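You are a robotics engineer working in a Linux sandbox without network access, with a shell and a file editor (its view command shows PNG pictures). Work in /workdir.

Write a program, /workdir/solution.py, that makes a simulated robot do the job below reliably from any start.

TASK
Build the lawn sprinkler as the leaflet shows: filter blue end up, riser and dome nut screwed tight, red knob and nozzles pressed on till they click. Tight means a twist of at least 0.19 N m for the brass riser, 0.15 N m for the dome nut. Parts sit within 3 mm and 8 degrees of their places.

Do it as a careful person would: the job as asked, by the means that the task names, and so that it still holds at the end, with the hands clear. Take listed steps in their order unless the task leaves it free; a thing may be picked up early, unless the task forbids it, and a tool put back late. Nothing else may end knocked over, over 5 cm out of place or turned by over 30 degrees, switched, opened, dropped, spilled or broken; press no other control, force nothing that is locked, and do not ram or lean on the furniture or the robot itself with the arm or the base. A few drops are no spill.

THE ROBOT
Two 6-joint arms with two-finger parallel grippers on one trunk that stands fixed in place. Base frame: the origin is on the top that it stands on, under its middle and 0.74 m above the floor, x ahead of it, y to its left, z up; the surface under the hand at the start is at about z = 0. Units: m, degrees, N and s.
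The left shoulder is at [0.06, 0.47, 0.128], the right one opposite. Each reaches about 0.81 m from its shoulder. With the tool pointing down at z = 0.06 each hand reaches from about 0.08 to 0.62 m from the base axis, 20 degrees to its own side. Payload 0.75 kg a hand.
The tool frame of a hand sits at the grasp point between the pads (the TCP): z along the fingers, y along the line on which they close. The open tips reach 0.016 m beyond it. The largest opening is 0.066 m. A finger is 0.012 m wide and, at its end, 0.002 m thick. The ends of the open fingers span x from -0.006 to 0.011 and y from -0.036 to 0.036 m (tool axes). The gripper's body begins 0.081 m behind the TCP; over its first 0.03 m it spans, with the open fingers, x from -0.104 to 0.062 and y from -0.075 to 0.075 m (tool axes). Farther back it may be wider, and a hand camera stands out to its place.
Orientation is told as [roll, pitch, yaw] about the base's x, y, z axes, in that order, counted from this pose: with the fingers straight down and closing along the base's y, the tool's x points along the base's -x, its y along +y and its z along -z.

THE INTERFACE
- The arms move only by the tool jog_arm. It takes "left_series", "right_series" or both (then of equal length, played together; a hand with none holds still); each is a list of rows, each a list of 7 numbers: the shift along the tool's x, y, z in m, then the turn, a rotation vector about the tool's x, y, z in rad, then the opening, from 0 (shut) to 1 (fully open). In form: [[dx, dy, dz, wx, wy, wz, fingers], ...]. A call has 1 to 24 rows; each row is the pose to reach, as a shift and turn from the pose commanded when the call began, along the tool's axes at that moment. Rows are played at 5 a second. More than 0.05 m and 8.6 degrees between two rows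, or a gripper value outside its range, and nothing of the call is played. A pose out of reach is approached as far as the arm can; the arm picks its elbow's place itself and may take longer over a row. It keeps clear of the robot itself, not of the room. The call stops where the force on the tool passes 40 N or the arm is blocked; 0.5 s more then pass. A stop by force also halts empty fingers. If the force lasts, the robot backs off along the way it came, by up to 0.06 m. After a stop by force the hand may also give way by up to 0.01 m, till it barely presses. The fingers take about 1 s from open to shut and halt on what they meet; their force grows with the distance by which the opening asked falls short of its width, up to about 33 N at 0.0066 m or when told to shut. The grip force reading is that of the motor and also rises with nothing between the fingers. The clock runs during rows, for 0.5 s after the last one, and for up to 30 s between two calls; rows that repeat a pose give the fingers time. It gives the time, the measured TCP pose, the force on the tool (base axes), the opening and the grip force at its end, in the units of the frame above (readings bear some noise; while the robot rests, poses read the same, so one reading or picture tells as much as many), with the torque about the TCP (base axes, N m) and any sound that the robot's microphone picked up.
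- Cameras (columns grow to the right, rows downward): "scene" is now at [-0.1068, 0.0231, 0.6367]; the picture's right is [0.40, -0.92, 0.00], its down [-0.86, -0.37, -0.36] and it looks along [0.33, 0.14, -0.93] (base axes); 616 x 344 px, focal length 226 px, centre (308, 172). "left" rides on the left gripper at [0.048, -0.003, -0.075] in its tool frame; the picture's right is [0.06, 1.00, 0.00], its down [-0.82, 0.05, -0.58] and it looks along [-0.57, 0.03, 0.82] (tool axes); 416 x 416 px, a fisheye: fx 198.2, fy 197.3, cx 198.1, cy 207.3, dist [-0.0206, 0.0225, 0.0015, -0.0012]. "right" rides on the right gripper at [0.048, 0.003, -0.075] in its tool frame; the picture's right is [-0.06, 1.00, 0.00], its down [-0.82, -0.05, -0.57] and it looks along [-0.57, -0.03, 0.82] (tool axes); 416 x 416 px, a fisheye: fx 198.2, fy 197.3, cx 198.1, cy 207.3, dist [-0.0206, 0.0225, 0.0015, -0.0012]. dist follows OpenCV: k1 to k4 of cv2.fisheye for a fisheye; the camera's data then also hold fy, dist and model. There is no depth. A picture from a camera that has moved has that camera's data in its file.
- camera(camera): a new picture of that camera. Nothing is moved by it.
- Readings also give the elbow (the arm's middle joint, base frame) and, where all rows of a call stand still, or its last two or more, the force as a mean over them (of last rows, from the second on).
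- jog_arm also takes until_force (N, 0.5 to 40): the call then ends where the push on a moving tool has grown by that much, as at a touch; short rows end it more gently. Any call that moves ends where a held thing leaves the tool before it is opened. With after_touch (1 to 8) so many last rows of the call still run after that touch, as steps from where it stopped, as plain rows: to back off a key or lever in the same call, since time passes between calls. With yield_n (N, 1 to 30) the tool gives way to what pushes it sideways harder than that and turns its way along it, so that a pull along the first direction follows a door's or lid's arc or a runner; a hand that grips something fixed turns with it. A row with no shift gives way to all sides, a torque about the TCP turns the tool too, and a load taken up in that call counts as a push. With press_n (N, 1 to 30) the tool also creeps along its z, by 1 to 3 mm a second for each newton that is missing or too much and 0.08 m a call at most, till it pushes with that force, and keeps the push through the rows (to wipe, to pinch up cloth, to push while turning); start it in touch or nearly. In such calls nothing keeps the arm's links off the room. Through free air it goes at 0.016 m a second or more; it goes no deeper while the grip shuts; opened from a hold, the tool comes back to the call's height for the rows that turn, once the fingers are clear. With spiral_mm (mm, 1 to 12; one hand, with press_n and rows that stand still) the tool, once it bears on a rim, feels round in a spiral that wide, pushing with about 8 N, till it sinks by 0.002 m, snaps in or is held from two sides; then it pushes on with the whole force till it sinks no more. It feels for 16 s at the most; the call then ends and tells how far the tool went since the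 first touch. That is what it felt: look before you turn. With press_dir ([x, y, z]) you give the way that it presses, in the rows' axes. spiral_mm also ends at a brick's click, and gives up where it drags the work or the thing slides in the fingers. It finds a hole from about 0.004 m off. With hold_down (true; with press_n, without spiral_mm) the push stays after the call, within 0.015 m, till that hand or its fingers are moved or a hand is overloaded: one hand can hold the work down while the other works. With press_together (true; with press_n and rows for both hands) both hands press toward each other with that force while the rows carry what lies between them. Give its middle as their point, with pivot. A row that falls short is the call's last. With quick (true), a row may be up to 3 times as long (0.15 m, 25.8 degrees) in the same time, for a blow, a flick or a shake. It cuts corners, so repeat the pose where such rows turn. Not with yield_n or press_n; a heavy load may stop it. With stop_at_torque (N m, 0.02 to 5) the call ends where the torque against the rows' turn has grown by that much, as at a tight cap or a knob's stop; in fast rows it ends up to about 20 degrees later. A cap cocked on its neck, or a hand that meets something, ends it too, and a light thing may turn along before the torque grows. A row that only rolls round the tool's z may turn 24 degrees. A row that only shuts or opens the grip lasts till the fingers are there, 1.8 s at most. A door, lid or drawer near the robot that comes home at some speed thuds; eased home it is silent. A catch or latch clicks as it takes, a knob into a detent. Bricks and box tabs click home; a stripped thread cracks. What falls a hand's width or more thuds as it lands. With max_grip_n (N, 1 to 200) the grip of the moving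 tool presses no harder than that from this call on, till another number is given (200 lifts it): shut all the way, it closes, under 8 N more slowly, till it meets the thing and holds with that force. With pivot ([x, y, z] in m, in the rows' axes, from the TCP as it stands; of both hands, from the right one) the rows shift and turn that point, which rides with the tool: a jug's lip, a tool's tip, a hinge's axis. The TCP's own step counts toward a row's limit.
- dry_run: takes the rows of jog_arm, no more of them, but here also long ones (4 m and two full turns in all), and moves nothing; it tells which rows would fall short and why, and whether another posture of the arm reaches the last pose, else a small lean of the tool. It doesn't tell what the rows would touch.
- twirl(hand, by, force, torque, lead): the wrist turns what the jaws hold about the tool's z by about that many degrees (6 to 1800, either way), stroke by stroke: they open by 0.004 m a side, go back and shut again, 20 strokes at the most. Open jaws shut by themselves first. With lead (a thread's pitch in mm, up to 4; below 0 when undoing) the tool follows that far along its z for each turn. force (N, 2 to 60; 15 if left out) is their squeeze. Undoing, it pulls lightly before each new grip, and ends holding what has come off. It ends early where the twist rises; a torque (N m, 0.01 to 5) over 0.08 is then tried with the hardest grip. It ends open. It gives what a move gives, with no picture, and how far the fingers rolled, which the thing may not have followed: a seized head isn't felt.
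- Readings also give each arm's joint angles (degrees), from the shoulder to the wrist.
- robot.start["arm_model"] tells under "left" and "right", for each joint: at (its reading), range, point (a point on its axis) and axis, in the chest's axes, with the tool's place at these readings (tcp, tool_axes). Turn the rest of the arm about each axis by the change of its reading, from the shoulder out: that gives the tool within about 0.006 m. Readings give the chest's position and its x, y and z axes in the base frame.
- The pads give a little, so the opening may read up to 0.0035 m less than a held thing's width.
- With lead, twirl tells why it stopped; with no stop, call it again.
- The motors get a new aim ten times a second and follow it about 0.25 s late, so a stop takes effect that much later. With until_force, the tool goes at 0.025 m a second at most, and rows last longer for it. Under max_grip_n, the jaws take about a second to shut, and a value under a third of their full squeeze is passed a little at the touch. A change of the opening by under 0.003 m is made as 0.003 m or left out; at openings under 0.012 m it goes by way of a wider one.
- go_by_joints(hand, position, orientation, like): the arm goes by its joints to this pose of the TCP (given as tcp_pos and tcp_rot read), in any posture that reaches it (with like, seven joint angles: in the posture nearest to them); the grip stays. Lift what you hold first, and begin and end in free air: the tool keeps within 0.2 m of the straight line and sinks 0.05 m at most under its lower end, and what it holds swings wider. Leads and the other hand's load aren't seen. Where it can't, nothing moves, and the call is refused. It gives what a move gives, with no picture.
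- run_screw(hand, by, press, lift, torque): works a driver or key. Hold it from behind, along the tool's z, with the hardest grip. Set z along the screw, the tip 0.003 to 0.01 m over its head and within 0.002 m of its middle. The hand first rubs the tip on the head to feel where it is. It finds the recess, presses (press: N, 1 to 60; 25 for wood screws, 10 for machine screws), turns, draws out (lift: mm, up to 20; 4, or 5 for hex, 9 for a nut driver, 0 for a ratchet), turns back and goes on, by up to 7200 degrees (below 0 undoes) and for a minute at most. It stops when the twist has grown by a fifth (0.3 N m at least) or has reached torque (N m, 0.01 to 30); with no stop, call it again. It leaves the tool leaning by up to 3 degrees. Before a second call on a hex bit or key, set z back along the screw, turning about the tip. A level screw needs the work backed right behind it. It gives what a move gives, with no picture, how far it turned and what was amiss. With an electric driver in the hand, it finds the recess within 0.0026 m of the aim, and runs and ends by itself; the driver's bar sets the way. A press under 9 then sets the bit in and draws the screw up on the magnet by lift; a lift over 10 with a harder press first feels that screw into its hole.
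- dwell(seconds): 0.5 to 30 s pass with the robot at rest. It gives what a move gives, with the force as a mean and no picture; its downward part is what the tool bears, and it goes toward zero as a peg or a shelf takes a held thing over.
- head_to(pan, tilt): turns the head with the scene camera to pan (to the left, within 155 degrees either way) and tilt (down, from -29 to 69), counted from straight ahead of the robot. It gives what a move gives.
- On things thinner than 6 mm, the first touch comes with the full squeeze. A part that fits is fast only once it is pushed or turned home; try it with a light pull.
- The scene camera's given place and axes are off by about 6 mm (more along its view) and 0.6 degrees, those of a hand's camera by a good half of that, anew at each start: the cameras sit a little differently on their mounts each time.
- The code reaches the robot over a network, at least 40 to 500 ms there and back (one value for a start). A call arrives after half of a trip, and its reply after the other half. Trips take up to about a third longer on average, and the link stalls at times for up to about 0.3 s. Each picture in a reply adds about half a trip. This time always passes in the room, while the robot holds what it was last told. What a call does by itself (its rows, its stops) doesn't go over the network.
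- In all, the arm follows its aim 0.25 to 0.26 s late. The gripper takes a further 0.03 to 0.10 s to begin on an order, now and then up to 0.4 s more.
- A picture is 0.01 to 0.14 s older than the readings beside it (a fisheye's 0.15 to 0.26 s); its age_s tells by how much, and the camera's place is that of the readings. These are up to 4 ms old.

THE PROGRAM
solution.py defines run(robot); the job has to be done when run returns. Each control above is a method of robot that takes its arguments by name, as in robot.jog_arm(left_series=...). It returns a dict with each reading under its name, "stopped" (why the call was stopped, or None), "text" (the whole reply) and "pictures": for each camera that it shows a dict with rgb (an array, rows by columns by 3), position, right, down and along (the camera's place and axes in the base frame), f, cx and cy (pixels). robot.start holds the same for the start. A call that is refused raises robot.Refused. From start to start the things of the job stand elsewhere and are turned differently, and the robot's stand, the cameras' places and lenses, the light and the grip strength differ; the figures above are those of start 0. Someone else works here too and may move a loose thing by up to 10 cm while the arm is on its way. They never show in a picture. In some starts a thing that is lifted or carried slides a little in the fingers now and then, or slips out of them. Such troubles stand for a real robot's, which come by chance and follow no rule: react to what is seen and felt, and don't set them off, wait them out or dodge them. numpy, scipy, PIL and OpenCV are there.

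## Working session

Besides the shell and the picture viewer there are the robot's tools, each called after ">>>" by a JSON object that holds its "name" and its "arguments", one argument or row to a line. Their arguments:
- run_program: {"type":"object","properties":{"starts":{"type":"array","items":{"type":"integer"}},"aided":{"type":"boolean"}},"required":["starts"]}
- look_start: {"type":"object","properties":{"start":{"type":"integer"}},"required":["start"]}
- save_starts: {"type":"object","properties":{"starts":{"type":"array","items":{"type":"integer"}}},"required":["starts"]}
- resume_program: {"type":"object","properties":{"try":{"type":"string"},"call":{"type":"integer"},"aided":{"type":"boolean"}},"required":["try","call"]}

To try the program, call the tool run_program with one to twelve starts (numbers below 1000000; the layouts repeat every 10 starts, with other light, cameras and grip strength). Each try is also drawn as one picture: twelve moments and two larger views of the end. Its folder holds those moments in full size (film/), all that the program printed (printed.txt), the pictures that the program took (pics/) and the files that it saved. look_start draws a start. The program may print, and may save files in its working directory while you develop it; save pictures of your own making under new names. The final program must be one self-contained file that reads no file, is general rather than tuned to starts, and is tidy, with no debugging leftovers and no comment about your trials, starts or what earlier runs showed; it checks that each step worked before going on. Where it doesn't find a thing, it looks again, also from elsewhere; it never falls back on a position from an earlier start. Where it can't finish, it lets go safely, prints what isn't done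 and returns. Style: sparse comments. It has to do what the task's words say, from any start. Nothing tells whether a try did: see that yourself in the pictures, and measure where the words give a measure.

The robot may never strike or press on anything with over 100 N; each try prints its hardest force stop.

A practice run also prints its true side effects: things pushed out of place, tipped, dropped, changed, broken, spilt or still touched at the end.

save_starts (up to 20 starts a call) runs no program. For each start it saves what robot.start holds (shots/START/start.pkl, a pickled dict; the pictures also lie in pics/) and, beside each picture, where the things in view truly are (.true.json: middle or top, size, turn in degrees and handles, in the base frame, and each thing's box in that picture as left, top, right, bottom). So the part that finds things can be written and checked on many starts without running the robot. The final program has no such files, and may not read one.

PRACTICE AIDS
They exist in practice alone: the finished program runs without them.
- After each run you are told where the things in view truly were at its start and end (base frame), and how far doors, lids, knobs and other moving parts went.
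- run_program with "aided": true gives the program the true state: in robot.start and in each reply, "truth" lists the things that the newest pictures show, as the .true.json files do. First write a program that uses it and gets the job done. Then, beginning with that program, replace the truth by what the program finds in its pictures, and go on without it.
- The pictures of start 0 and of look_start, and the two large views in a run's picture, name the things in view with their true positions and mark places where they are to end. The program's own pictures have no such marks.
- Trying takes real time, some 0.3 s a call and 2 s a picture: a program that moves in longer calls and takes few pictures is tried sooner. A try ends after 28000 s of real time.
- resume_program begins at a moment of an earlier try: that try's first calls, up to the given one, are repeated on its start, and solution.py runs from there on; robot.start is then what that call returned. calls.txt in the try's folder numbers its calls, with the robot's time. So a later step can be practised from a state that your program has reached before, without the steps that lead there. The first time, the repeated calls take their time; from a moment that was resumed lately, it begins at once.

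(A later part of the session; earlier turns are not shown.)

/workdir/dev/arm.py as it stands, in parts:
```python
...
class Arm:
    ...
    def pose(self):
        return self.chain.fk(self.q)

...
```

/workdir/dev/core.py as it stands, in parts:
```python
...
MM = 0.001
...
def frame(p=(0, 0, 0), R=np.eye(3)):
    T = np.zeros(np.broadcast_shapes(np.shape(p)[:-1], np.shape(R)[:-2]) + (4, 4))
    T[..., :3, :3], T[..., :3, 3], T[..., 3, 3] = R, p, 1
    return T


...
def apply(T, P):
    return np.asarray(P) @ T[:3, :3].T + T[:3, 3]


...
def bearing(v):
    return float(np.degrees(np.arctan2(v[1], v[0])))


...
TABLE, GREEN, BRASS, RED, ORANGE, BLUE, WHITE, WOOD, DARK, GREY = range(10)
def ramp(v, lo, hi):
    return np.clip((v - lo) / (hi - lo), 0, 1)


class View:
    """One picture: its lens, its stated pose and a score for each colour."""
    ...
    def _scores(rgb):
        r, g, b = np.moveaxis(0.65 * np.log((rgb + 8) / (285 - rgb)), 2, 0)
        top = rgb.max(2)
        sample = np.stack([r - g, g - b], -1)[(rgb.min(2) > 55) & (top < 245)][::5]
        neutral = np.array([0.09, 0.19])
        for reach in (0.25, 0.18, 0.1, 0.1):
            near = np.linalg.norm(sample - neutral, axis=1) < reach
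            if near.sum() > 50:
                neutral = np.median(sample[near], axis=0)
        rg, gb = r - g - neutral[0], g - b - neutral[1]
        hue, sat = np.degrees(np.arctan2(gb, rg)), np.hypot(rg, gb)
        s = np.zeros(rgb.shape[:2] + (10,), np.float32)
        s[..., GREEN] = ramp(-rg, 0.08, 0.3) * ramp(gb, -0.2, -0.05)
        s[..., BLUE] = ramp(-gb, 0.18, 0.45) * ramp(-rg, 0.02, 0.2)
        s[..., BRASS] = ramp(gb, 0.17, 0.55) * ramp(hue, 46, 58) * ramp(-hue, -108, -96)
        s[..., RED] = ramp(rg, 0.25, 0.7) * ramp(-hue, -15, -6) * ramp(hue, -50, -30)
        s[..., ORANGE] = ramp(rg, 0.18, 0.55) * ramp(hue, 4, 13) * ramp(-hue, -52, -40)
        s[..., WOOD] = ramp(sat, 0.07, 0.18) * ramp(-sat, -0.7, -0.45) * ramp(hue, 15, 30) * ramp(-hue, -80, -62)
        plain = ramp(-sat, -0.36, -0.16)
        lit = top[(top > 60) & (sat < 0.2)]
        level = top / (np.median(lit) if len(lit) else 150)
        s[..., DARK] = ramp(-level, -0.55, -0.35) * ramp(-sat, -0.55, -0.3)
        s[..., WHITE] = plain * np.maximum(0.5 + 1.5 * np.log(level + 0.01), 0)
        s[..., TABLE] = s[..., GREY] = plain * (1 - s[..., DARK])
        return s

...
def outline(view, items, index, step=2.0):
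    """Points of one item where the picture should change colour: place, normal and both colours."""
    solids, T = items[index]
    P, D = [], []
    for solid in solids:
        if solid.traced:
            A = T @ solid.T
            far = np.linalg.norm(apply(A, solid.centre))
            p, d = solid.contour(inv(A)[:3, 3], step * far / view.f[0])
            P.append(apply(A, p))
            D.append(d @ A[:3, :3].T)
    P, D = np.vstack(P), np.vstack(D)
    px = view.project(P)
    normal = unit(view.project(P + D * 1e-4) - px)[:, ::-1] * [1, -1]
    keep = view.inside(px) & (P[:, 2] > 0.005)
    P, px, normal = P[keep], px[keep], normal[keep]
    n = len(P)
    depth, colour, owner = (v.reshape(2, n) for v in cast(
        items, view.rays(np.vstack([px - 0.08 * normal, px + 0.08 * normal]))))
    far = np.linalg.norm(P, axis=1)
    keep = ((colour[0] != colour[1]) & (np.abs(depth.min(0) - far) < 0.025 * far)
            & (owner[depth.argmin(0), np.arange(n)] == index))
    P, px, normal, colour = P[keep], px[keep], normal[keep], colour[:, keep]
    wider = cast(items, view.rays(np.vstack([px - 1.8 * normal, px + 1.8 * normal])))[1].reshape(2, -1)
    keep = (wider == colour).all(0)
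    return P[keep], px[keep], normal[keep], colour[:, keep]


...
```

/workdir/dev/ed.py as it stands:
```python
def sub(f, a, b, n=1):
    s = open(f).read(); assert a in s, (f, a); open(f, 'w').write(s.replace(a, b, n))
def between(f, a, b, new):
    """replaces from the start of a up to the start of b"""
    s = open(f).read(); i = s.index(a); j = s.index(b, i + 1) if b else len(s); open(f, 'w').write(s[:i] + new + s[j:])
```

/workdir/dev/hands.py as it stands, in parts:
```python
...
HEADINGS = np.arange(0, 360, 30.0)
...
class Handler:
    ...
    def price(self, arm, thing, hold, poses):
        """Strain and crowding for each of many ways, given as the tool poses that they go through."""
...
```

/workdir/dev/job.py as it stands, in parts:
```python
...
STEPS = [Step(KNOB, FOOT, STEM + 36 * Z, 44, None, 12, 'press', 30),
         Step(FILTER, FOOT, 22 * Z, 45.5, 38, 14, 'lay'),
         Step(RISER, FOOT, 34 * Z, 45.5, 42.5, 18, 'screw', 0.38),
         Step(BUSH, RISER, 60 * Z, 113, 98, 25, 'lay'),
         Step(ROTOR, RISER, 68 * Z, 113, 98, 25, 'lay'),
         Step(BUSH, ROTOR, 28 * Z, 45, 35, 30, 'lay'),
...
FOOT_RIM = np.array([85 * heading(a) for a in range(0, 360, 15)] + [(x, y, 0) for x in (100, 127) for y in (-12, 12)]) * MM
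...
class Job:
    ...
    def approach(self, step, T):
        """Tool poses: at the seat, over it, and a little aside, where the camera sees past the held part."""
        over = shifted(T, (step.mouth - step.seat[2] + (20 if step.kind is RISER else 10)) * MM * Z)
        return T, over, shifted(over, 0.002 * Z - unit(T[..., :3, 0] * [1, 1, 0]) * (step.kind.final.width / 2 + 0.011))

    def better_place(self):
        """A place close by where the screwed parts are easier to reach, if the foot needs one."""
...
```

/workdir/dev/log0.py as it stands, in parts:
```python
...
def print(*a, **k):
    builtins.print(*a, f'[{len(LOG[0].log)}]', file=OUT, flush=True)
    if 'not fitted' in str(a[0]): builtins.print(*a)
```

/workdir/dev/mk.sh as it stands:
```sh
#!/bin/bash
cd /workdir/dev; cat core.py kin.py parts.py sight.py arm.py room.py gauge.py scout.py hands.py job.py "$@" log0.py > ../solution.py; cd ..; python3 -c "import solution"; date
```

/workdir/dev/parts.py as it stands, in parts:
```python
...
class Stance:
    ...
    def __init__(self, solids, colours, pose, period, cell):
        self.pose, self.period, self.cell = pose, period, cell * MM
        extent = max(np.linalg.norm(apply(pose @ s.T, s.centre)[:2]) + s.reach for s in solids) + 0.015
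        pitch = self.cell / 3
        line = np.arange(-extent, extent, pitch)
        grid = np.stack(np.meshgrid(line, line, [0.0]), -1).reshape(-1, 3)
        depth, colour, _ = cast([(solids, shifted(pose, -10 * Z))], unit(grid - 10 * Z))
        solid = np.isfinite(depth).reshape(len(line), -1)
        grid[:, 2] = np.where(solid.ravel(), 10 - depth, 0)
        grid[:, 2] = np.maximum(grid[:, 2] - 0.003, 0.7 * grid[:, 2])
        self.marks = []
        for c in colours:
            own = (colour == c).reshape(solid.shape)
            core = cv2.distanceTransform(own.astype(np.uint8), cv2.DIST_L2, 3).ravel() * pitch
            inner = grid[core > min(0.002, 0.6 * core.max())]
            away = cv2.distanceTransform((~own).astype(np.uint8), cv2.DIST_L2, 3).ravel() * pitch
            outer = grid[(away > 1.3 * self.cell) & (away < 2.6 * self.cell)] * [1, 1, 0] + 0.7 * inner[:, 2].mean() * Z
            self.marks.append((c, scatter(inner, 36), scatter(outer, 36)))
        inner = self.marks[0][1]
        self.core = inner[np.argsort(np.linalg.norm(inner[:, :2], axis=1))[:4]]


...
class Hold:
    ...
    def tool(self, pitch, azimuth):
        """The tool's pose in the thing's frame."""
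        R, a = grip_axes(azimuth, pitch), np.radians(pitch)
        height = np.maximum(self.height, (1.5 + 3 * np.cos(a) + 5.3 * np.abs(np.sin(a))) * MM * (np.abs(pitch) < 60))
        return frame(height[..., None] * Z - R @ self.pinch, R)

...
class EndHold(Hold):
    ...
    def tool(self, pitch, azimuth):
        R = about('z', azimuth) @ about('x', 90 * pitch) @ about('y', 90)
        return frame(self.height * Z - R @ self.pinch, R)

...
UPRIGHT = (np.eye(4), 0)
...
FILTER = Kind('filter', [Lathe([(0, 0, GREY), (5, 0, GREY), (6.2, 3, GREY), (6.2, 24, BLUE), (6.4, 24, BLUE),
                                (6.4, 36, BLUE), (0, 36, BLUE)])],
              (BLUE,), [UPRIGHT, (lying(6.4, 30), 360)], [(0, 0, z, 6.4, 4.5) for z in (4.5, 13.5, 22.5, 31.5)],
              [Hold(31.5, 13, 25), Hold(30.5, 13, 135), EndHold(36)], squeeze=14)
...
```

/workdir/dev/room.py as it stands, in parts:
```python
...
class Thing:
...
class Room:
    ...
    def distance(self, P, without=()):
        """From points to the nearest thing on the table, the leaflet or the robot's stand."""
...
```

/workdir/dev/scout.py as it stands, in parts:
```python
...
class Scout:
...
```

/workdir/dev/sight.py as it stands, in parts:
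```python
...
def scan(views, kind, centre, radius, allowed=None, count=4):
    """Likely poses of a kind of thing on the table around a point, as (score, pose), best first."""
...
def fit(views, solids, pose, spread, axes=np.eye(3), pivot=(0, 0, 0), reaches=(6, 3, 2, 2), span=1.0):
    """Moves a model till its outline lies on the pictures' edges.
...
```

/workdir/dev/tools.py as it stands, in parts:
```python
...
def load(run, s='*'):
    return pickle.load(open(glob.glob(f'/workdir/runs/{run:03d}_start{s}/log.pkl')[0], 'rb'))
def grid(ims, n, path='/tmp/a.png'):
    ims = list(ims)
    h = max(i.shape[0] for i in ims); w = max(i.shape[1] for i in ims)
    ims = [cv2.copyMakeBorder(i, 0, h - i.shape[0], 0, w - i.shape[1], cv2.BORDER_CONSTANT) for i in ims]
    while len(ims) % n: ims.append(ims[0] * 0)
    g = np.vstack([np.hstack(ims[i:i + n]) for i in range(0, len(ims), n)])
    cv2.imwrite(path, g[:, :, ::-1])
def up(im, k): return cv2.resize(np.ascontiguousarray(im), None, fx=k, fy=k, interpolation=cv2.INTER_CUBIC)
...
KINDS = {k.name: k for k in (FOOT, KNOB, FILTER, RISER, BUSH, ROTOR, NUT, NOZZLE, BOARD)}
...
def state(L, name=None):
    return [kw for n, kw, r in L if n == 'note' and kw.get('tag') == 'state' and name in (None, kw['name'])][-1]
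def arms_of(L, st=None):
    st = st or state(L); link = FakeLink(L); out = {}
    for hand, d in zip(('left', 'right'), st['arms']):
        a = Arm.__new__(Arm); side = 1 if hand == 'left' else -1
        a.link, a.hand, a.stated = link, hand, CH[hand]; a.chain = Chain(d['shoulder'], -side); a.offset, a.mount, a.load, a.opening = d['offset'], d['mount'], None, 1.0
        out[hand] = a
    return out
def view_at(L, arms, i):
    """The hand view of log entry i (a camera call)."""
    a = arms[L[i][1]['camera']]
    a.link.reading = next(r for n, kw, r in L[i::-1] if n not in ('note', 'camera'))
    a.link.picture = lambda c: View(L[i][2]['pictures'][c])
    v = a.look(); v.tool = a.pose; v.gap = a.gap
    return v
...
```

```bash
cd /workdir/runs; cat 035_start17/debug.txt; tail -3 035_start17/printed.txt
```

```text
take nozzle l 90 0.6; set [16. 28.] ; take nozzle l 45 1.9; set [28.  3.] up; take nozzle r -10 0.9; slide -2.5 0 0 r54 t-12 z161 0/0 y147.0 R68.3 y.r0.6; gate -2.6 0.2 10.2; down -2.1 -0.4 4.8 r65 t0 z142 2/3 y147.0; 5N -2.1 -0.8 3.9; -2.2,4.2; -2.2,4.1; -2.2,4.1; -2.0,3.9; -1.9,4.0; -1.8,4.1; -1.8,4.0; -1.7,4.0; -1.5,4.0; -1.7,3.7; -1.1,3.8; -1.0,3.8; 0.4,3.4; 0.4,3.2; 0.4 -4.5 3.2 r69 t-0 z141 2/3 y144.0; 9N -0.0 -4.8 1.3 r69 t0 z139 2/3 y143.0; 0 [148]
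slide -2.5 0.7 0 r53 t-9 z160 3/0 y144.0 R67.5 y.r0.6; gate -2.5 0.5 10.4; down -2.1 0.0 5.0 r65 t1 z142 3/3 y144.0; 5N -2.1 -0.0 4.7; -2.0,4.6; -1.9,4.5; -1.8,4.5; -1.8,4.5; -2.0,4.3; -1.8,4.3; -1.8,4.3; -1.8,4.3; -1.7,4.4; -1.7,4.4; -1.6,4.3; -1.5,4.2; -1.3,4.2; -1.1,4.2; -1.1 -5.2 4.2 r66 t2 z141 3/3 y139.0; 9N -1.2 -5.3 4.0 r66 t1 z141 3/4 y139.0; 0 [190]
slide -2.5 -0.7 0 r53 t-7 z155 1/0 y139.0 R67.2 y.r0.7; gate -2.5 -0.9 9.8; down -1.9 -1.0 4.4 r64 t-1 z142 2/3 y139.0; 5N -2.0 -0.7 3.9; -2.0,3.9; -1.9,3.9; -1.9,3.7; -1.8,3.7; -1.6,3.7; -1.6,3.7; -1.6,3.7; -1.6,3.7; -1.5,3.7; -1.3,3.6; -1.2,3.3; -1.1,3.4; -1.0,3.3; -0.3,3.4; -0.3 -6.2 3.4 r67 t-0 z141 2/4 y134.0; 9N -0.3 -6.3 3.4 r67 t-0 z141 2/4 y134.0; 0 [232]
slide -2.5 1.4 0 r55 t-19 z157 3/0 y142.0 R67.7 y.r0.6; gate -2.5 1.3 10.7; down -2.4 0.7 4.7 r65 t1 z141 1/3 y141.0; 5N -2.4 1.1 4.4; -2.4,4.5; -2.4,4.5; -2.4,4.5; -2.5,4.6; -2.3,4.6; -2.3,4.5; -2.2,4.2; -2.1,4.0; -1.9,4.1; -1.9,4.1; -1.8,4.0; -1.5,4.0; -1.3,4.0; -1.1,4.0; -1.1 -4.2 4.0 r65 t1 z141 1/4 y137.0; 9N -1.3 -4.4 4.0 r66 t2 z141 1/4 y136.0; 0 [293]
slide -2.5 -1.4 0 r55 t-10 z158 2/0 y137.0 R67.3 y.r0.7; gate -2.7 -1.4 9.6; down -2.1 -1.9 4.0 r64 t-1 z141 2/4 y136.0; 5N -2.2 -2.1 3.7; -2.2,3.9; -2.2,3.9; -2.2,3.8; -2.1,3.8; -2.2,3.9; -2.1,3.9; -1.8,3.6; -1.6,3.6; -1.6,3.9; -1.5,3.8; -1.1,3.9; -1.0,3.9; -0.9,3.9; -0.8,3.9; -0.8 -7.2 3.9 r67 t-2 z141 1/4 y132.0; 9N -0.6 -7.2 3.8 r67 t-2 z141 1/4 y132.0; 0 [335]
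slide -2.5 0 0 r55 t-6 z158 2/0 y128.0 R67.7 y.r0.8; gate -2.9 0.3 10.7; down -2.0 -1.0 4.2 r65 t0 z141 2/3 y127.0; 5N -2.0 -0.6 4.1; -1.9,4.1; -2.0,4.3; -1.9,4.3; -1.7,4.1; -1.7,4.0; -1.7,4.2; -1.6,4.2; -1.1,4.1; -0.7,4.0; -0.8,4.1; -0.6,4.1; 1.2,3.1; 1.3,2.9; 1.2,2.7; 1.2 -5.3 2.7 r69 t-1 z140 4/3 y124.0; 9N 0.8 -5.6 1.8 r68 t0 z139 4/3 y123.0; 0 [377]
slide -2.5 0.7 0 r59 t-14 z160 5/0 y124.0 R67.2 y.r0.8; gate -2.6 0.6 10.0; down -1.9 0.1 5.1 r65 t-1 z142 2/3 y124.0; 5N -1.8 0.3 4.7; -1.8,4.8; -1.8,4.8; -1.7,4.8; -1.7,4.8; -1.6,4.7; -1.3,4.5; -1.2,4.5; -0.6,4.4; -0.5,4.4; -0.1,4.4; 1.7,3.3; 1.7 -2.4 3.3 r69 t-0 z140 4/3 y122.0; 9N 1.3 -2.7 2.5 r68 t-0 z139 3/3 y122.0; 0 [433]
slide -2.5 -0.7 0 r59 t-17 z158 4/0 y122.0 R67.2 y.r0.9; gate -2.2 -0.7 10.4; down -2.2 -1.4 4.7 r64 t-1 z141 2/3 y122.0; 5N -2.1 -1.8 4.4; -2.1,4.6; -2.1,4.6; -2.1,4.2; -2.0,4.2; -1.8,4.3; -1.7,4.3; -1.0,4.2; -1.0,4.2; -0.6,4.1; -0.5,4.1; 0.1,4.2; 0.9,4.2; 2.2,3.4; 2.3,3.3; 2.3 -4.9 3.3 r69 t-1 z140 4/3 y119.0; 9N 1.8 -5.1 2.1 r69 t-1 z139 4/3 y118.0; 0 [477]
slide -2.5 0 0 r60 t-16 z160 4/0 y119.0 R67.4 y.r0.9; gate -2.1 0.3 9.2; down -2.2 0.2 5.0 r65 t0 z142 2/3 y119.0; 5N -2.2 -0.2 4.7; -2.1,4.7; -2.0,4.6; -1.7,4.4; -1.5,4.4; -1.5,4.4; -1.3,4.4; -0.9,4.4; -0.8,4.4; -0.1,4.4; 0.6,4.4; 2.1,3.3; 2.1 -2.6 3.3 r69 t-0 z140 2/3 y117.0; 9N 1.9 -2.1 2.1 r69 t1 z139 2/3 y117.0; 0 [520]
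```

```bash
cd /workdir/runs; for s in 10 11 13 17 18; do sed -E 's/\([0-9, .-]+\) ?//g; s/ +/ /g' 032_start$s/debug.txt | grep "knob is in" | grep -o "gate.*" | cut -c1-260; done; for s in 11 13 17 18; do sed -E 's/\([0-9, .-]+\) ?//g; s/ +/ /g' 032_start$s/debug.txt | grep -E "(riser|nut|filter|bush|rotor) is in" | grep -o "gate.*" | cut -c1-520; done
```

```text
gate [-0.3 -0.5]; left [0.5 0.1 0.3]; 6 [0.5 0. 0.3] 0; 12 [ 0.7 -0.1 0. ] 0; 18 [ 0.9 0.4 -1. ] 1; ; the red knob is in place [339]
gate [-0.2 0.1]; left [ 0.1 -0.2 0.3]; 6 [-0.1 -0.3 0.1] 0; 12 [-0.2 0.1 -1.3] 1; ; the red knob is in place [313]
gate [ 0.1 -0.3]; left [ 0.4 -0.3 0.5]; 6 [ 0.2 -0.1 0.4] 0; 12 [ 0.4 -0. -0.2] 0; 18 [ 0.7 -0.1 -1.1] 1; ; the red knob is in place [374]
gate [-0.2 -0.2]; left [0.3 0.3 8.6]; 6 [0.1 0.2 8.3] 0; 12 [-0.7 -0.5 0.3] 0; 18 [-0.5 0.1 -0.9] 1; ; the red knob is in place [266]
gate [0.5 0.4]; left [ 0.1 -0.2 0.3]; 6 [-0. -0.1 0.2] 0; 12 [ 0. -0.1 -0.3] 0; 18 [ 0.1 -0.1 -1.2] 1; ; the red knob is in place [349]
gate [ 0.1 -0.4]; left [ 0.4 0.5 27.1]; felt [-0.5 2.5 -2.1]; ; rise -0.6 0.87; the filter is in place [366]
gate [ 0.1 -0.3]; left [ 0.1 -0.4 22. ]; felt [ 0.3 -0.5 4.4]; r 234 3.3; r 299 1.4; r 299 0.4; -94:0.40; ; rise -0.2 0.7; the riser is in place [570]
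gate [-0.5 0. ]; left [-0.5 -0.2 2. ]; ; rise 0.3 0.59; the bush is in place [682]
gate [-0.2 0.1]; left [ 0.2 -0.2 0.3]; ; rise -0.3 0.83; the rotor is in place [781]
gate [ 0.2 -0.3]; left [0.2 0.3 0.2]; ; rise 0.1 0.97; the bush is in place [915]
gate [-0.4 0. ]; left [-0.6 0.7 8.2]; felt [-0.6 0.1 8. ]; r 174 6.7; r 299 4.6; r 304 3.3; r 299 3.5; r 299 2.8; r 299 0.3; r 299 -0.8; -29:0.35; ; rise 0.4 0.86; the dome nut is in place [1142]
gate [-0.4 0.3]; left [ 1. -1.4 24.1]; felt [ 2. -0.7 -3.7]; ; rise -0.6 0.84; the filter is in place [485]
gate [-0.6 0.1]; left [0.2 0.3 5.2]; r 289 3.7; r 299 1.7; r 299 0.9; -40:0.34; -41:0.35; -42:0.43; ; rise 0.6 0.64; the riser is in place [665]
gate [-0.7 0.1]; left [ 0.8 -1.1 52.9]; felt [ 0.3 -0.8 1.5]; ; rise -0.5 0.88; the bush is in place [783]
gate [0.2 0.6]; left [ 0.4 -0.5 18.4]; ; rise -1.0 0.77; the rotor is in place [869]
gate [ 0.6 -0.2]; left [ 0.2 -0.7 0.7]; ; rise 0.0 0.98; the bush is in place [993]
gate [0.5 0.6]; left [0. 0.7 6.2]; felt [-0.2 0.6 2.5]; r 259 0.6; r 299 -3.7; r 299 -3.0; r 299 -3.6; r 299 -3.8; r 299 -1.8; r 299 -1.4; 75:0.32; 74:0.27; 73:0.30; 72:0.30; 71:0.34; ; rise 0.0 0.79; the dome nut is in place [1249]
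gate [-0. -0.1]; left [-0.1 -0.2 0.1]; ; rise -1.3 0.88; the filter is in place [349]
gate [-0.5 -0.5]; left [0.2 0.2 5.7]; r 124 4.6; r 299 3.4; r 304 2.2; r 299 2.0; -108:0.22; -105:0.21; -103:0.31; -102:0.27; -101:0.28; -100:0.32; -99:0.32; -98:0.36; -97:0.33; -97:0.38; ; rise 0.3 0.69; the riser is in place [581]
gate [-0.5 -0.1]; left [0.4 0.6 0.2]; ; rise 0.2 0.59; the bush is in place [696]
gate [-0.5 -0.4]; left [ 0.2 0.5 35.9]; felt [ 0.3 -1.3 -0.7]; ; rise -0.3 0.8; the rotor is in place [766]
gate [-0.5 0.1]; left [-0.3 0.6 0.9]; ; rise 0.3 0.86; the bush is in place [861]
gate [-0. 0.3]; left [ 1. -0.1 4.8]; felt [0.9 0. 3.7]; r 94 3.2; r 299 2.3; r 299 0.5; r 299 -1.3; r 304 -3.0; r 299 -2.3; r 299 -0.8; 100:0.24; 101:0.31; 102:0.29; 103:0.30; 104:0.30; 105:0.29; 106:0.18; 108:0.20; 109:0.27; 110:0.25; 111:0.25; 112:0.22; 113:0.20; 115:0.21; 116:0.23; 117:0.24; 118:0.11; 121:0.26; 122:0.31; 123:0.31; 124:0.33; ; rise 0.4 0.9; the dome nut is in place [1062]
gate [-0.2 0.1]; left [-0.8 0.6 -0.3]; ; rise -1.6 0.85; the filter is in place [475]
gate [-0.2 -0.1]; left [ 0.1 0.1 12.1]; felt [0.2 1.6 4.9]; r 299 3.0; r 299 2.7; r 299 1.4; -28:0.38; ; rise -0.5 0.66; the riser is in place [685]
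gate [-0.2 0.5]; left [ 0.6 -0.7 1.6]; ; rise 0.6 0.78; the bush is in place [852]
gate [-0.1 -0.3]; left [-0. -0.4 -0.3]; ; rise -0.6 0.82; the rotor is in place [995]
gate [-0.3 0. ]; left [ 0. -0.3 1.4]; ; rise 0.4 1.01; the bush is in place [1116]
gate [-0. -0.]; left [0.6 0.6 6.5]; felt [0.6 0.7 5.1]; r 199 3.3; r 299 2.1; r 299 -1.9; r 299 -0.5; r 299 -1.4; r 299 -2.4; r 299 -2.3; 2:0.16; 0:0.20; -1:0.29; -2:0.28; -3:0.28; -4:0.26; -5:0.28; -6:0.27; -7:0.31; -7:0.33; ; rise -0.2 0.83; the dome nut is in place [1347]
```

```bash
cd /workdir/runs; sed -E 's/\([0-9, .-]+\) ?//g; s/ +/ /g' 032_start10/debug.txt | head -4 | cut -c1-500; cd ../dev; export PYTHONPATH=$PYTHONPATH:.; cat > /tmp/b.py <<'E'
from tools import *
L = load(32, 10)
def world(L, name):
    st = state(L, name); arms = list(arms_of(L, st).values())
    for a in arms: a.link.reading = L[0][2]
    room = Room(arms); room.leaflet = st['leaflet']
    for d in st['things']:
        t = Thing(KINDS[d['kind']], d['pose']); vars(t).update({k: v for k, v in d.items() if k != 'kind'}); room.things.append(t)
    for t in room.things: t.base = None if t.base is None else room.things[t.base]
    return room, Job(arms[0].link, room, Scout(arms[0].link, room))
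for name in ('surveyed', 'step1'):
    room, job = world(L, name); p = job.better_place(); print(name, job.foot.pose[:2, 3], None if p is None else p[:2, 3])
room, job = world(L, 'surveyed')
g = np.arange(-0.05, 0.051, 0.01); shifts = np.array([(x, y, 0) for x in g for y in g])
for step, height in ((STEPS[2], 34), (STEPS[6], 138)):
    hold = step.kind.final
    T = frame(job.foot.pose[:3, 3] + shifts[:, None] + height * MM * Z) @ hold.tool(0.0, HEADINGS)
    print(np.min([job.hands.price(arm, job.foot, hold, job.approach(step, T)).min(1) for arm in room.arms], 0).reshape(11, 11).round(1))
rim = job.foot.pose[:3, 3] + shifts[:, None] + apply(frame(R=job.foot.pose[:3, :3]), FOOT_RIM)
print((room.distance(rim, [job.foot]).min(1).reshape(11, 11) * 1000).astype(int))
E
python3 /tmp/b.py; sed -n '/^def world/,/return room/p' /tmp/b.py >> tools.py
```

```text
left [-0. 0.17 0.14 0.7 -1.38 -3.87] 1.04 [159.87 93.24] -90.9; right [ 0.02 0.25 0.16 -3.16 -0.81 0.19] 1.02 [169.13 89.67] -91.7; take foot l -17 0.9; take red knob r -17 0.9; gate [-0.3 -0.5]; left [0.5 0.1 0.3]; 6 [0.5 0. 0.3] 0; 12 [ 0.7 -0.1 0. ] 0; 18 [ 0.9 0.4 -1. ] 1; ; the red knob is in place [339]
take filter r -25 1.0; gate [-0.2 -0.3]; left [ 0.5 0.8 16.1]; felt [ 0.1 2.2 -3.7]; ; rise -1.3 0.9; the filter is in place [407]
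no hand can fit the riser [408]
no hand can fit the riser [429]
surveyed [0.16 0.09] [0.2  0.09]
step1 [0.18 0.09] [0.22 0.07]
[[inf inf inf inf inf inf inf inf inf inf inf]
 [inf inf inf inf inf inf inf inf inf inf inf]
 [inf inf inf inf inf inf inf inf inf inf inf]
 [inf inf inf inf inf inf inf inf inf inf inf]
 [inf inf inf inf inf inf inf inf inf inf inf]
 [inf inf inf inf inf inf inf inf inf inf inf]
 [inf inf inf inf inf inf inf inf inf inf 1.4]
 [inf inf inf inf inf inf inf 1.4 1.3 1.2 1.1]
 [inf inf inf inf 1.4 1.3 1.2 1.1 1.  1.  0.9]
 [inf 1.4 1.3 1.2 1.1 1.1 1.  0.9 0.9 0.9 0.8]
 [1.2 1.1 1.1 1.  1.  0.9 0.9 0.8 0.8 0.8 0.7]]
[[inf inf inf inf inf inf inf inf inf inf inf]
 [inf inf inf inf inf inf inf inf inf inf inf]
 [inf inf inf inf inf inf inf inf inf inf inf]
 [inf inf inf inf inf inf inf inf inf inf inf]
 [inf inf inf inf inf inf inf inf inf inf inf]
 [inf inf inf inf inf inf inf inf inf inf inf]
 [inf inf inf inf inf inf inf inf inf inf 1.4]
 [inf inf inf inf inf inf inf 1.4 1.3 1.2 1.1]
 [inf inf inf inf 1.4 1.3 1.2 1.1 1.  1.  0.9]
 [inf 1.4 1.3 1.2 1.1 1.1 1.  0.9 0.9 0.9 0.8]
 [1.2 1.1 1.1 1.  1.  0.9 0.9 0.8 0.8 0.8 0.7]]
[[-20 -17 -13  -7   0   3  10  17  24  22  18]
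 [-11  -8  -4   0   6  12  17  24  22  14   9]
 [ -2   1   4   8  14  20  26  24  17   8   0]
 [  6  10  13  17  22  28  26  17  10   6  -3]
 [ 15  19  23  26  30  32  23  13   3  -3   0]
 [ 25  28  32  36  36  27  18  11   3  -4  -1]
 [ 35  37  41  44  34  24  14   5  -2  -3  -2]
 [ 44  47  50  43  33  23  14   4  -4  -2   5]
 [ 54  56  51  41  31  21  12   3  -2  -4   5]
 [ 51  52  50  40  30  20  10   0  -7   0   0]
 [ 44  42  42  40  32  22  13   3  -6  -4  -1]]
```

```bash
cd /workdir/dev; export PYTHONPATH=$PYTHONPATH:.; python3 notes.py 32 14 spot | grep filter | head -8; cat > /tmp/c.py <<'E'
from tools import *
L = load(32, 14)
T = L[0][2]['truth']; T = T if isinstance(T, list) else T['things']
idx = [i for i, (n, kw, r) in enumerate(L) if n == 'note' and kw['tag'] == 'spot' and kw['kind'] == 'filter' and kw['score'] > 0.8]
cams = sorted({max(j for j in range(i) if L[j][0] == 'camera') for i in idx}); print(cams)
for n, kw, r in L:
    t = r.get('truth') or []; t = t if isinstance(t, list) else t['things']
    f = [x for x in t if 'filter' in x['name']]
    if f: print({k: f[0][k] for k in ('centre', 'yaw', 'tilt')}); break
ims = []
for c in cams[:3]:
    v = View(list(L[c][2]['pictures'].values())[0]); m = v.colour[..., BLUE]; y, x = np.unravel_index(cv2.blur(m, (9, 9)).argmax(), m.shape)
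    ims.append(up(v.rgb.astype(np.uint8)[y - 40:y + 40, x - 40:x + 40], 4))
grid(ims, 3)
E
python3 /tmp/c.py
```

```text
184 spot filter 0.99 q0.33 [256.81 168.     6.52] [ 0.84 -0.54  0.  ]
185 spot filter 0.89 q0.30 [283.11 163.44  -0.11] [-0.  0.  1.]
186 spot filter 0.99 q0.39 [309.3  134.74   6.38] [-0.9   0.43 -0.  ]
187 spot filter 0.89 q0.29 [283.22 163.39  -0.12] [-0.  0.  1.]
188 spot filter 0.56 q0.33 [256.69 167.98   6.49] [ 0.84 -0.54  0.  ]
204 spot filter 0.99 q0.34 [294.89 176.17   6.46] [-0.41 -0.91  0.  ]
205 spot filter 0.90 q0.28 [281.4  164.34  -0.14] [-0.  0.  1.]
206 spot filter 0.99 q0.34 [307.39 131.18   6.34] [-0.84  0.54 -0.  ]
[183, 203, 220, 235, 252, 257, 266, 270, 296]
{'centre': [0.279, 0.137, 0.007], 'yaw': -26.0, 'tilt': 90}
```

View /tmp/a.png

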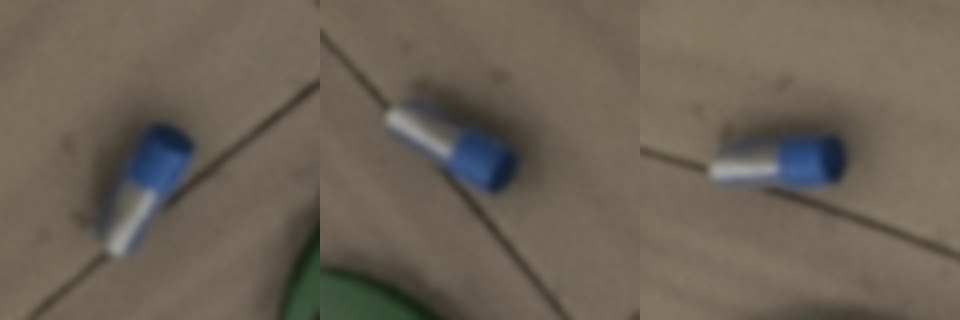

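```bash
cd /workdir/dev; export PYTHONPATH=$PYTHONPATH:.; cat > /tmp/c.py <<'E'
from tools import *
ims = []; ims2 = []
def grey(rgb):
    d = np.log((rgb + 8) / (cv2.medianBlur(rgb.astype(np.uint8), 41) + 8.0))
    return np.maximum.reduce([ramp(d.mean(2), 0.08, 0.3), ramp(d[..., 2] - d[..., 0], 0.05, 0.2)])
for s in (10, 11, 13, 14, 17, 18):
    L = load(32, s)
    for tag in ('spot', 'inhand'):
        idx = [i for i, (n, kw, r) in enumerate(L) if n == 'note' and kw['tag'] == tag and kw['kind'] == 'filter' and kw.get('score', 1) > 0.8]
        if not idx: idx = [226]
        c = max(j for j in range(idx[0]) if L[j][0] == 'camera')
        v = View(list(L[c][2]['pictures'].values())[0]); m = v.colour[..., BLUE]; y, x = np.unravel_index(cv2.blur(m, (9, 9)).argmax(), m.shape)
        h = 32 if tag == 'spot' or s == 14 else 64
        g = grey(cv2.GaussianBlur(v.rgb, (0, 0), 0.6)); y, x = np.clip([y, x], h, 416 - h)
        ims.append(up(v.rgb.astype(np.uint8)[y - h:y + h, x - h:x + h], 64 / h)); ims2.append(up((g[..., None] * [255, 255, 255]).astype(np.uint8)[y - h:y + h, x - h:x + h], 64 / h))
grid(ims[:6] + ims2[:6] + ims[6:] + ims2[6:], 6)
E
python3 /tmp/c.py
```

```text
(no output)
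```

View /tmp/a.png

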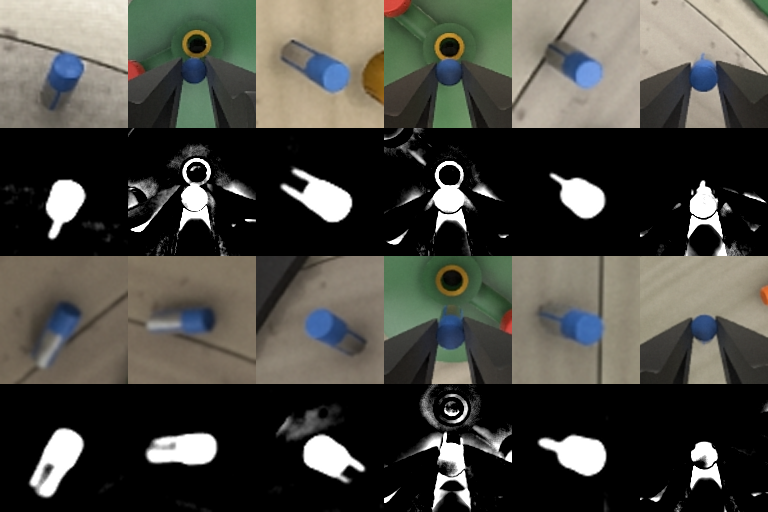

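```bash
cd /workdir/dev; export PYTHONPATH=$PYTHONPATH:.; python3 - <<'E'
from ed import *
sub('core.py', "        s[..., TABLE] = s[..., GREY] = plain * (1 - s[..., DARK])\n", """        s[..., TABLE] = plain * (1 - s[..., DARK])
        # The filter's mesh is as plain as the table, and shows only by being lighter, darker or bluer than it.
        odd = np.log((rgb + 8) / (cv2.medianBlur(rgb.astype(np.uint8), 41) + 8.0))
        s[..., GREY] = np.maximum(ramp(np.abs(odd.mean(2) + 0.06), 0.14, 0.36), ramp(odd[..., 2] - odd[..., 0], 0.05, 0.2))
""")
sub('core.py', "keep = ((colour[0] != colour[1]) & (np.abs", "keep = ((colour[0] != colour[1]) & ~np.isin(colour, (TABLE, GREY)).all(0) & (np.abs")
sub('parts.py', "              (BLUE,), [UPRIGHT", "              (BLUE, GREY), [UPRIGHT")
sub('parts.py', "        for c in colours:\n", "        for c in (c for c in colours if c in colour):\n")
E
cat > /tmp/c.py <<'E'
from tools import *
for s in (14, 10, 11, 13, 17, 18):
    L = load(32, s); out = []
    idx = [i for i, (n, kw, r) in enumerate(L) if n == 'note' and kw['tag'] == 'spot' and kw['kind'] == 'filter' and kw['score'] > 0.8]
    cams = sorted({max(j for j in range(i) if L[j][0] == 'camera') for i in idx})[:6]
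    arms = arms_of(L) if s != 14 else None
    views = [view_at(L, arms, c) if arms else View(list(L[c][2]['pictures'].values())[0]) for c in cams]
    for vs in [[v] for v in views] + ([views[:2]] if arms else []):
        line = []
        for score, pose in scan(vs, FILTER, L[idx[0]][1]['pose'][:3, 3], 0.06, count=2)[:2]:
            f = fit(vs, FILTER.solids, pose, (5, 5, 0.5, 0.01, 0.01, 15), pivot=FILTER.middle)
            line.append(f"{score:.2f} q{f.quality:.2f} n{f.count} " + ('up' if pose[2, 2] > 0.9 else f'{bearing(pose[:3, 2]):.0f}>{bearing(f.pose[:3, 2]):.0f}'))
        out.append(', '.join(line))
    print(s, ' | '.join(out))
E
python3 /tmp/c.py
```

```text
14 0.89 q0.54 n38 up, 0.89 q0.93 n33 60>64 | 0.90 q0.57 n35 up, 0.89 q0.96 n31 64>65 | 0.90 q0.98 n32 69>66, 0.88 q0.66 n33 up | 0.92 q0.53 n41 up, 0.88 q0.90 n38 66>65 | 0.89 q0.99 n29 64>63, 0.87 q0.67 n32 up | 0.91 q0.51 n40 up, 0.87 q0.91 n41 64>68
10 0.91 q0.96 n38 up, 0.85 q0.53 n27 174>167 | 0.88 q1.00 n32 up, 0.85 q0.59 n25 90>80 | 0.87 q0.98 n67 up, 0.45 q0.23 n65 90>81
11 0.83 q0.95 n37 up, 0.79 q0.53 n25 105>103 | 0.90 q0.97 n33 up, 0.82 q0.59 n25 -4>-6 | 0.82 q0.94 n68 up, 0.44 q0.21 n69 -4>-5
13 0.91 q1.00 n38 up, 0.84 q0.55 n27 45>38 | 0.91 q1.00 n35 up, 0.84 q0.55 n27 -38>-38 | 0.89 q0.98 n70 up, 0.44 q0.23 n67 -45>-40
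17 0.89 q1.00 n37 up, 0.83 q0.55 n27 -129>-127 | 0.87 q1.00 n34 up, 0.83 q0.63 n25 156>155 | 0.85 q0.99 n71 up, 0.48 q0.29 n59 -156>-147
18 0.89 q0.99 n39 up, 0.81 q0.55 n28 159>172 | 0.86 q0.98 n31 up, 0.83 q0.62 n23 -128>-121 | 0.87 q0.97 n68 up, 0.54 q0.34 n70 69>82
```

```bash
cd /workdir/dev; cat plan.py; cat kin.py | head -60
```

```text
from tools import *
import sys, time
LAY = pickle.load(open('layouts.pkl', 'rb'))
LEAF = {0: (-0.17, -0.07, 4), 7: (-0.16, -0.07, 4), 8: (-0.24, -0.09, 10)}
def world(k, jitter=0, seed=0):
    rng = np.random.default_rng(seed); link = FakeLink([(0, 0, {})]); arms = []
    class A(Arm):
        q = None; gap = JAW
        def __init__(s, hand):
            s.hand, s.chain, s.stated, s.link, s.load, s.opening = hand, CH[hand], CH[hand], link, None, 1.0
            s.q = np.array([-25, -25, 75, 0, 100, 0.]); s.mount = frame([0.048, 0, -0.075], np.array([[0, 1, 0], [-0.82, 0, -0.57], [-0.57, 0, 0.82]]).T)
        def follow(s, path, pace=0): s.q = path[-1]
    room = Room([A('left'), A('right')]); T = []
    for t in LAY[k]:
        c, yaw, n = np.array(t['centre']), t['yaw'], t['name']; c0 = c * [1, 1, 0] + np.r_[rng.normal(size=2) * jitter, 0] * ('b' not in n.split()[-1][:1])
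        if 'foot' in n: T.insert(0, Thing(FOOT, frame(c * [1, 1, 0] - 0.021 * heading(yaw), turn(Z, yaw))))
        elif 'leaflet' in n: room.leaflet = frame(c * [1, 1, 0], turn(Z, yaw - 90))
        elif 'riser' in n: T.append(Thing(RISER, frame(c0, turn(Z, yaw + 180)) @ lying(12.9, 56.5, 6)))
        elif 'nozzle' in n: T.append(Thing(NOZZLE, frame(c0, turn(Z, yaw + 180)) @ lying(8, 10.5)))
        elif 'filter' in n: T.append(Thing(FILTER, frame(c0, turn(Z, yaw + 180)) @ (lying(6.4, 18) if t['tilt'] else np.eye(4))))
        elif 'bush' in n: T.append(Thing(BUSH, frame(c0 + 0.014 * Z)))
        else: T.append(Thing({'knob': KNOB, 'rotor': ROTOR, 'nut': NUT, 'board': BOARD}[n.split()[-1]], frame(c0, turn(Z, yaw + 180))))
    if k in LEAF: room.leaflet = place_of(LEAF[k])
    room.things = T
    return link, room
def simulate(k, jitter=0, seed=0):
    link, room = world(k, jitter, seed); job = Job(link, room, None); H = job.hands; out = []; t0 = time.time()
    def go(arm, T):
        try: room.hand_over(arm); room.go(arm, arm.chain.ik(T))
        except Trouble: out.append('NOWAY'); arm.q = arm.chain.ik(T)
    if hasattr(job, 'better_place'):
        p = job.better_place()
        if p is not None: out.append(f'drag{((p - job.foot.pose)[:2, 3] * 100).round()}'); job.move_foot(p)
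    for n, step in enumerate(STEPS):
        thing = next(t for t in room.things if t.kind is step.kind and t.seat is None); out.append(thing.kind.name.split()[-1][:3])
        fit_ = H.grips(thing, job.seat(step), step.kind.final, partial(job.approach, step), 4)
        if not fit_: out.append('NOFIT')
        else:
            for _ in range(4):
                try: g, pose, axes = H.choose(thing, fit_)
                except Trouble: out.append('NOGRIP'); break
                a = g.arm; T = thing.pose @ g.hold.tool(g.pitch, g.azimuth); a.gap = g.hold.width + SPARE; a.opening = 0
                go(a, T @ BACK); a.load, a.grasp, a.q = thing, inv(T) @ thing.pose, a.chain.ik(shifted(T, LIFT))
                out.append(f'{a.hand[0].upper()}{g.pitch:.0f}')
                if pose is None:
                    f = fit_[a, g.pitch]; T = carrying(a, job.seat(step), grip_axes(f.azimuth, f.pitch)); go(a, job.approach(step, T)[2]); out.append(f'={f.cost / 4:.1f}'); a.load = None; a.q = a.chain.ik(job.approach(step, T)[1]); break
                T = carrying(a, pose, axes); go(a, shifted(T, LIFT)); thing.pose = T @ a.grasp; a.load = None; a.q = a.chain.ik(T @ BACK)
                out.append(f'>{pose[0, 3] * 100:.0f},{pose[1, 3] * 100:.0f}' + ('' if thing.upright else 'ly'))
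            else: out.append('LOOP')
        thing.pose, thing.seat = job.seat(step), n; out.append('|')
    print(k, f'{time.time() - t0:.0f}s', ' '.join(out), flush=True)
if __name__ == '__main__':
    for k in map(int, sys.argv[1:]): simulate(k)


# ---------------------------------------------------------------- the arm's kinematics

LIMITS = np.array([[-62, 74], [-98, 66], [24, 168], [-124, 124], [16, 119], [-166, 166]], float)
LINKS = np.array([[0, 0, 0], [0, 0, 0], [0.05955, 0, 0.3], [0, 0, 0.2], [0, 0, 0.1], [0, 0, 0.105]])
TOOL = 0.0948


def about(axis, degrees):
    a = np.radians(degrees)
    i, j, k = (2, 0, 1) if axis == 'y' else (0, 1, 2)
    R = np.zeros(np.shape(a) + (3, 3))
    R[..., i, i] = R[..., j, j] = np.cos(a)
    R[..., j, i], R[..., i, j], R[..., k, k] = np.sin(a), -np.sin(a), 1
    return R


class Chain:
    def __init__(self, shoulder, sense):
        self.shoulder, self.sense = np.array(shoulder, float), sense

    def links(self, q):
        """Origins and axes of the six links, for one posture or for many."""
        q = np.asarray(q, float)
        p, R, points, axes = self.shoulder + np.zeros(q.shape[:-1] + (3,)), np.eye(3), [], []
        for j, kind in enumerate('zyyzyz'):
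            p = p + R @ LINKS[j]
            R = R @ about(kind, q[..., j] * (1 if kind == 'y' else self.sense))
            points.append(p)
            axes.append(R)
        return points, axes

    def joints(self, q):
        """Points and axes of the six joints, and the tool's pose."""
        points, R = self.links(q)
        axes = [r[:, 1] if kind == 'y' else r[:, 2] * self.sense for r, kind in zip(R, 'zyyzyz')]
        return np.array(points), np.array(axes), frame(points[5] + R[5][:, 2] * TOOL, R[5])

    def fk(self, q):
        points, R = self.links(q)
        return frame(points[5] + R[5][..., 2] * TOOL, R[5])

    def jacobian(self, q, point=None):
        points, axes, T = self.joints(q)
        return np.vstack([np.cross(axes, (T[:3, 3] if point is None else point) - points).T, axes.T])

    def ik(self, T):
        """Joint angles for one pose or for many; not a number where it is out of reach."""
        w = T[..., :3, 3] - T[..., :3, 2] * (TOOL + LINKS[5, 2]) - self.shoulder
        upper, fore = np.linalg.norm(LINKS[2]), LINKS[3, 2] + LINKS[4, 2]
        kink = np.arctan2(LINKS[2, 0], LINKS[2, 2])
        c = ((w * w).sum(-1) - upper ** 2 - fore ** 2) / (2 * upper * fore)
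        bend, swing = np.arccos(np.clip(c, -1, 1)), np.arctan2(w[..., 1], w[..., 0])
        lift = (np.arctan2(np.hypot(w[..., 0], w[..., 1]), w[..., 2])
                - np.arctan2(fore * np.sin(bend), upper + fore * c) - kink)
        forearm = about('z', np.degrees(swing)) @ about('y', np.degrees(lift + bend + kink))
        W = np.swapaxes(forearm, -1, -2) @ T[..., :3, :3]
        q = np.stack([swing * self.sense, lift, bend + kink, np.arctan2(W[..., 1, 2], W[..., 0, 2]) * self.sense,
                      np.arccos(np.clip(W[..., 2, 2], -1, 1)),
```

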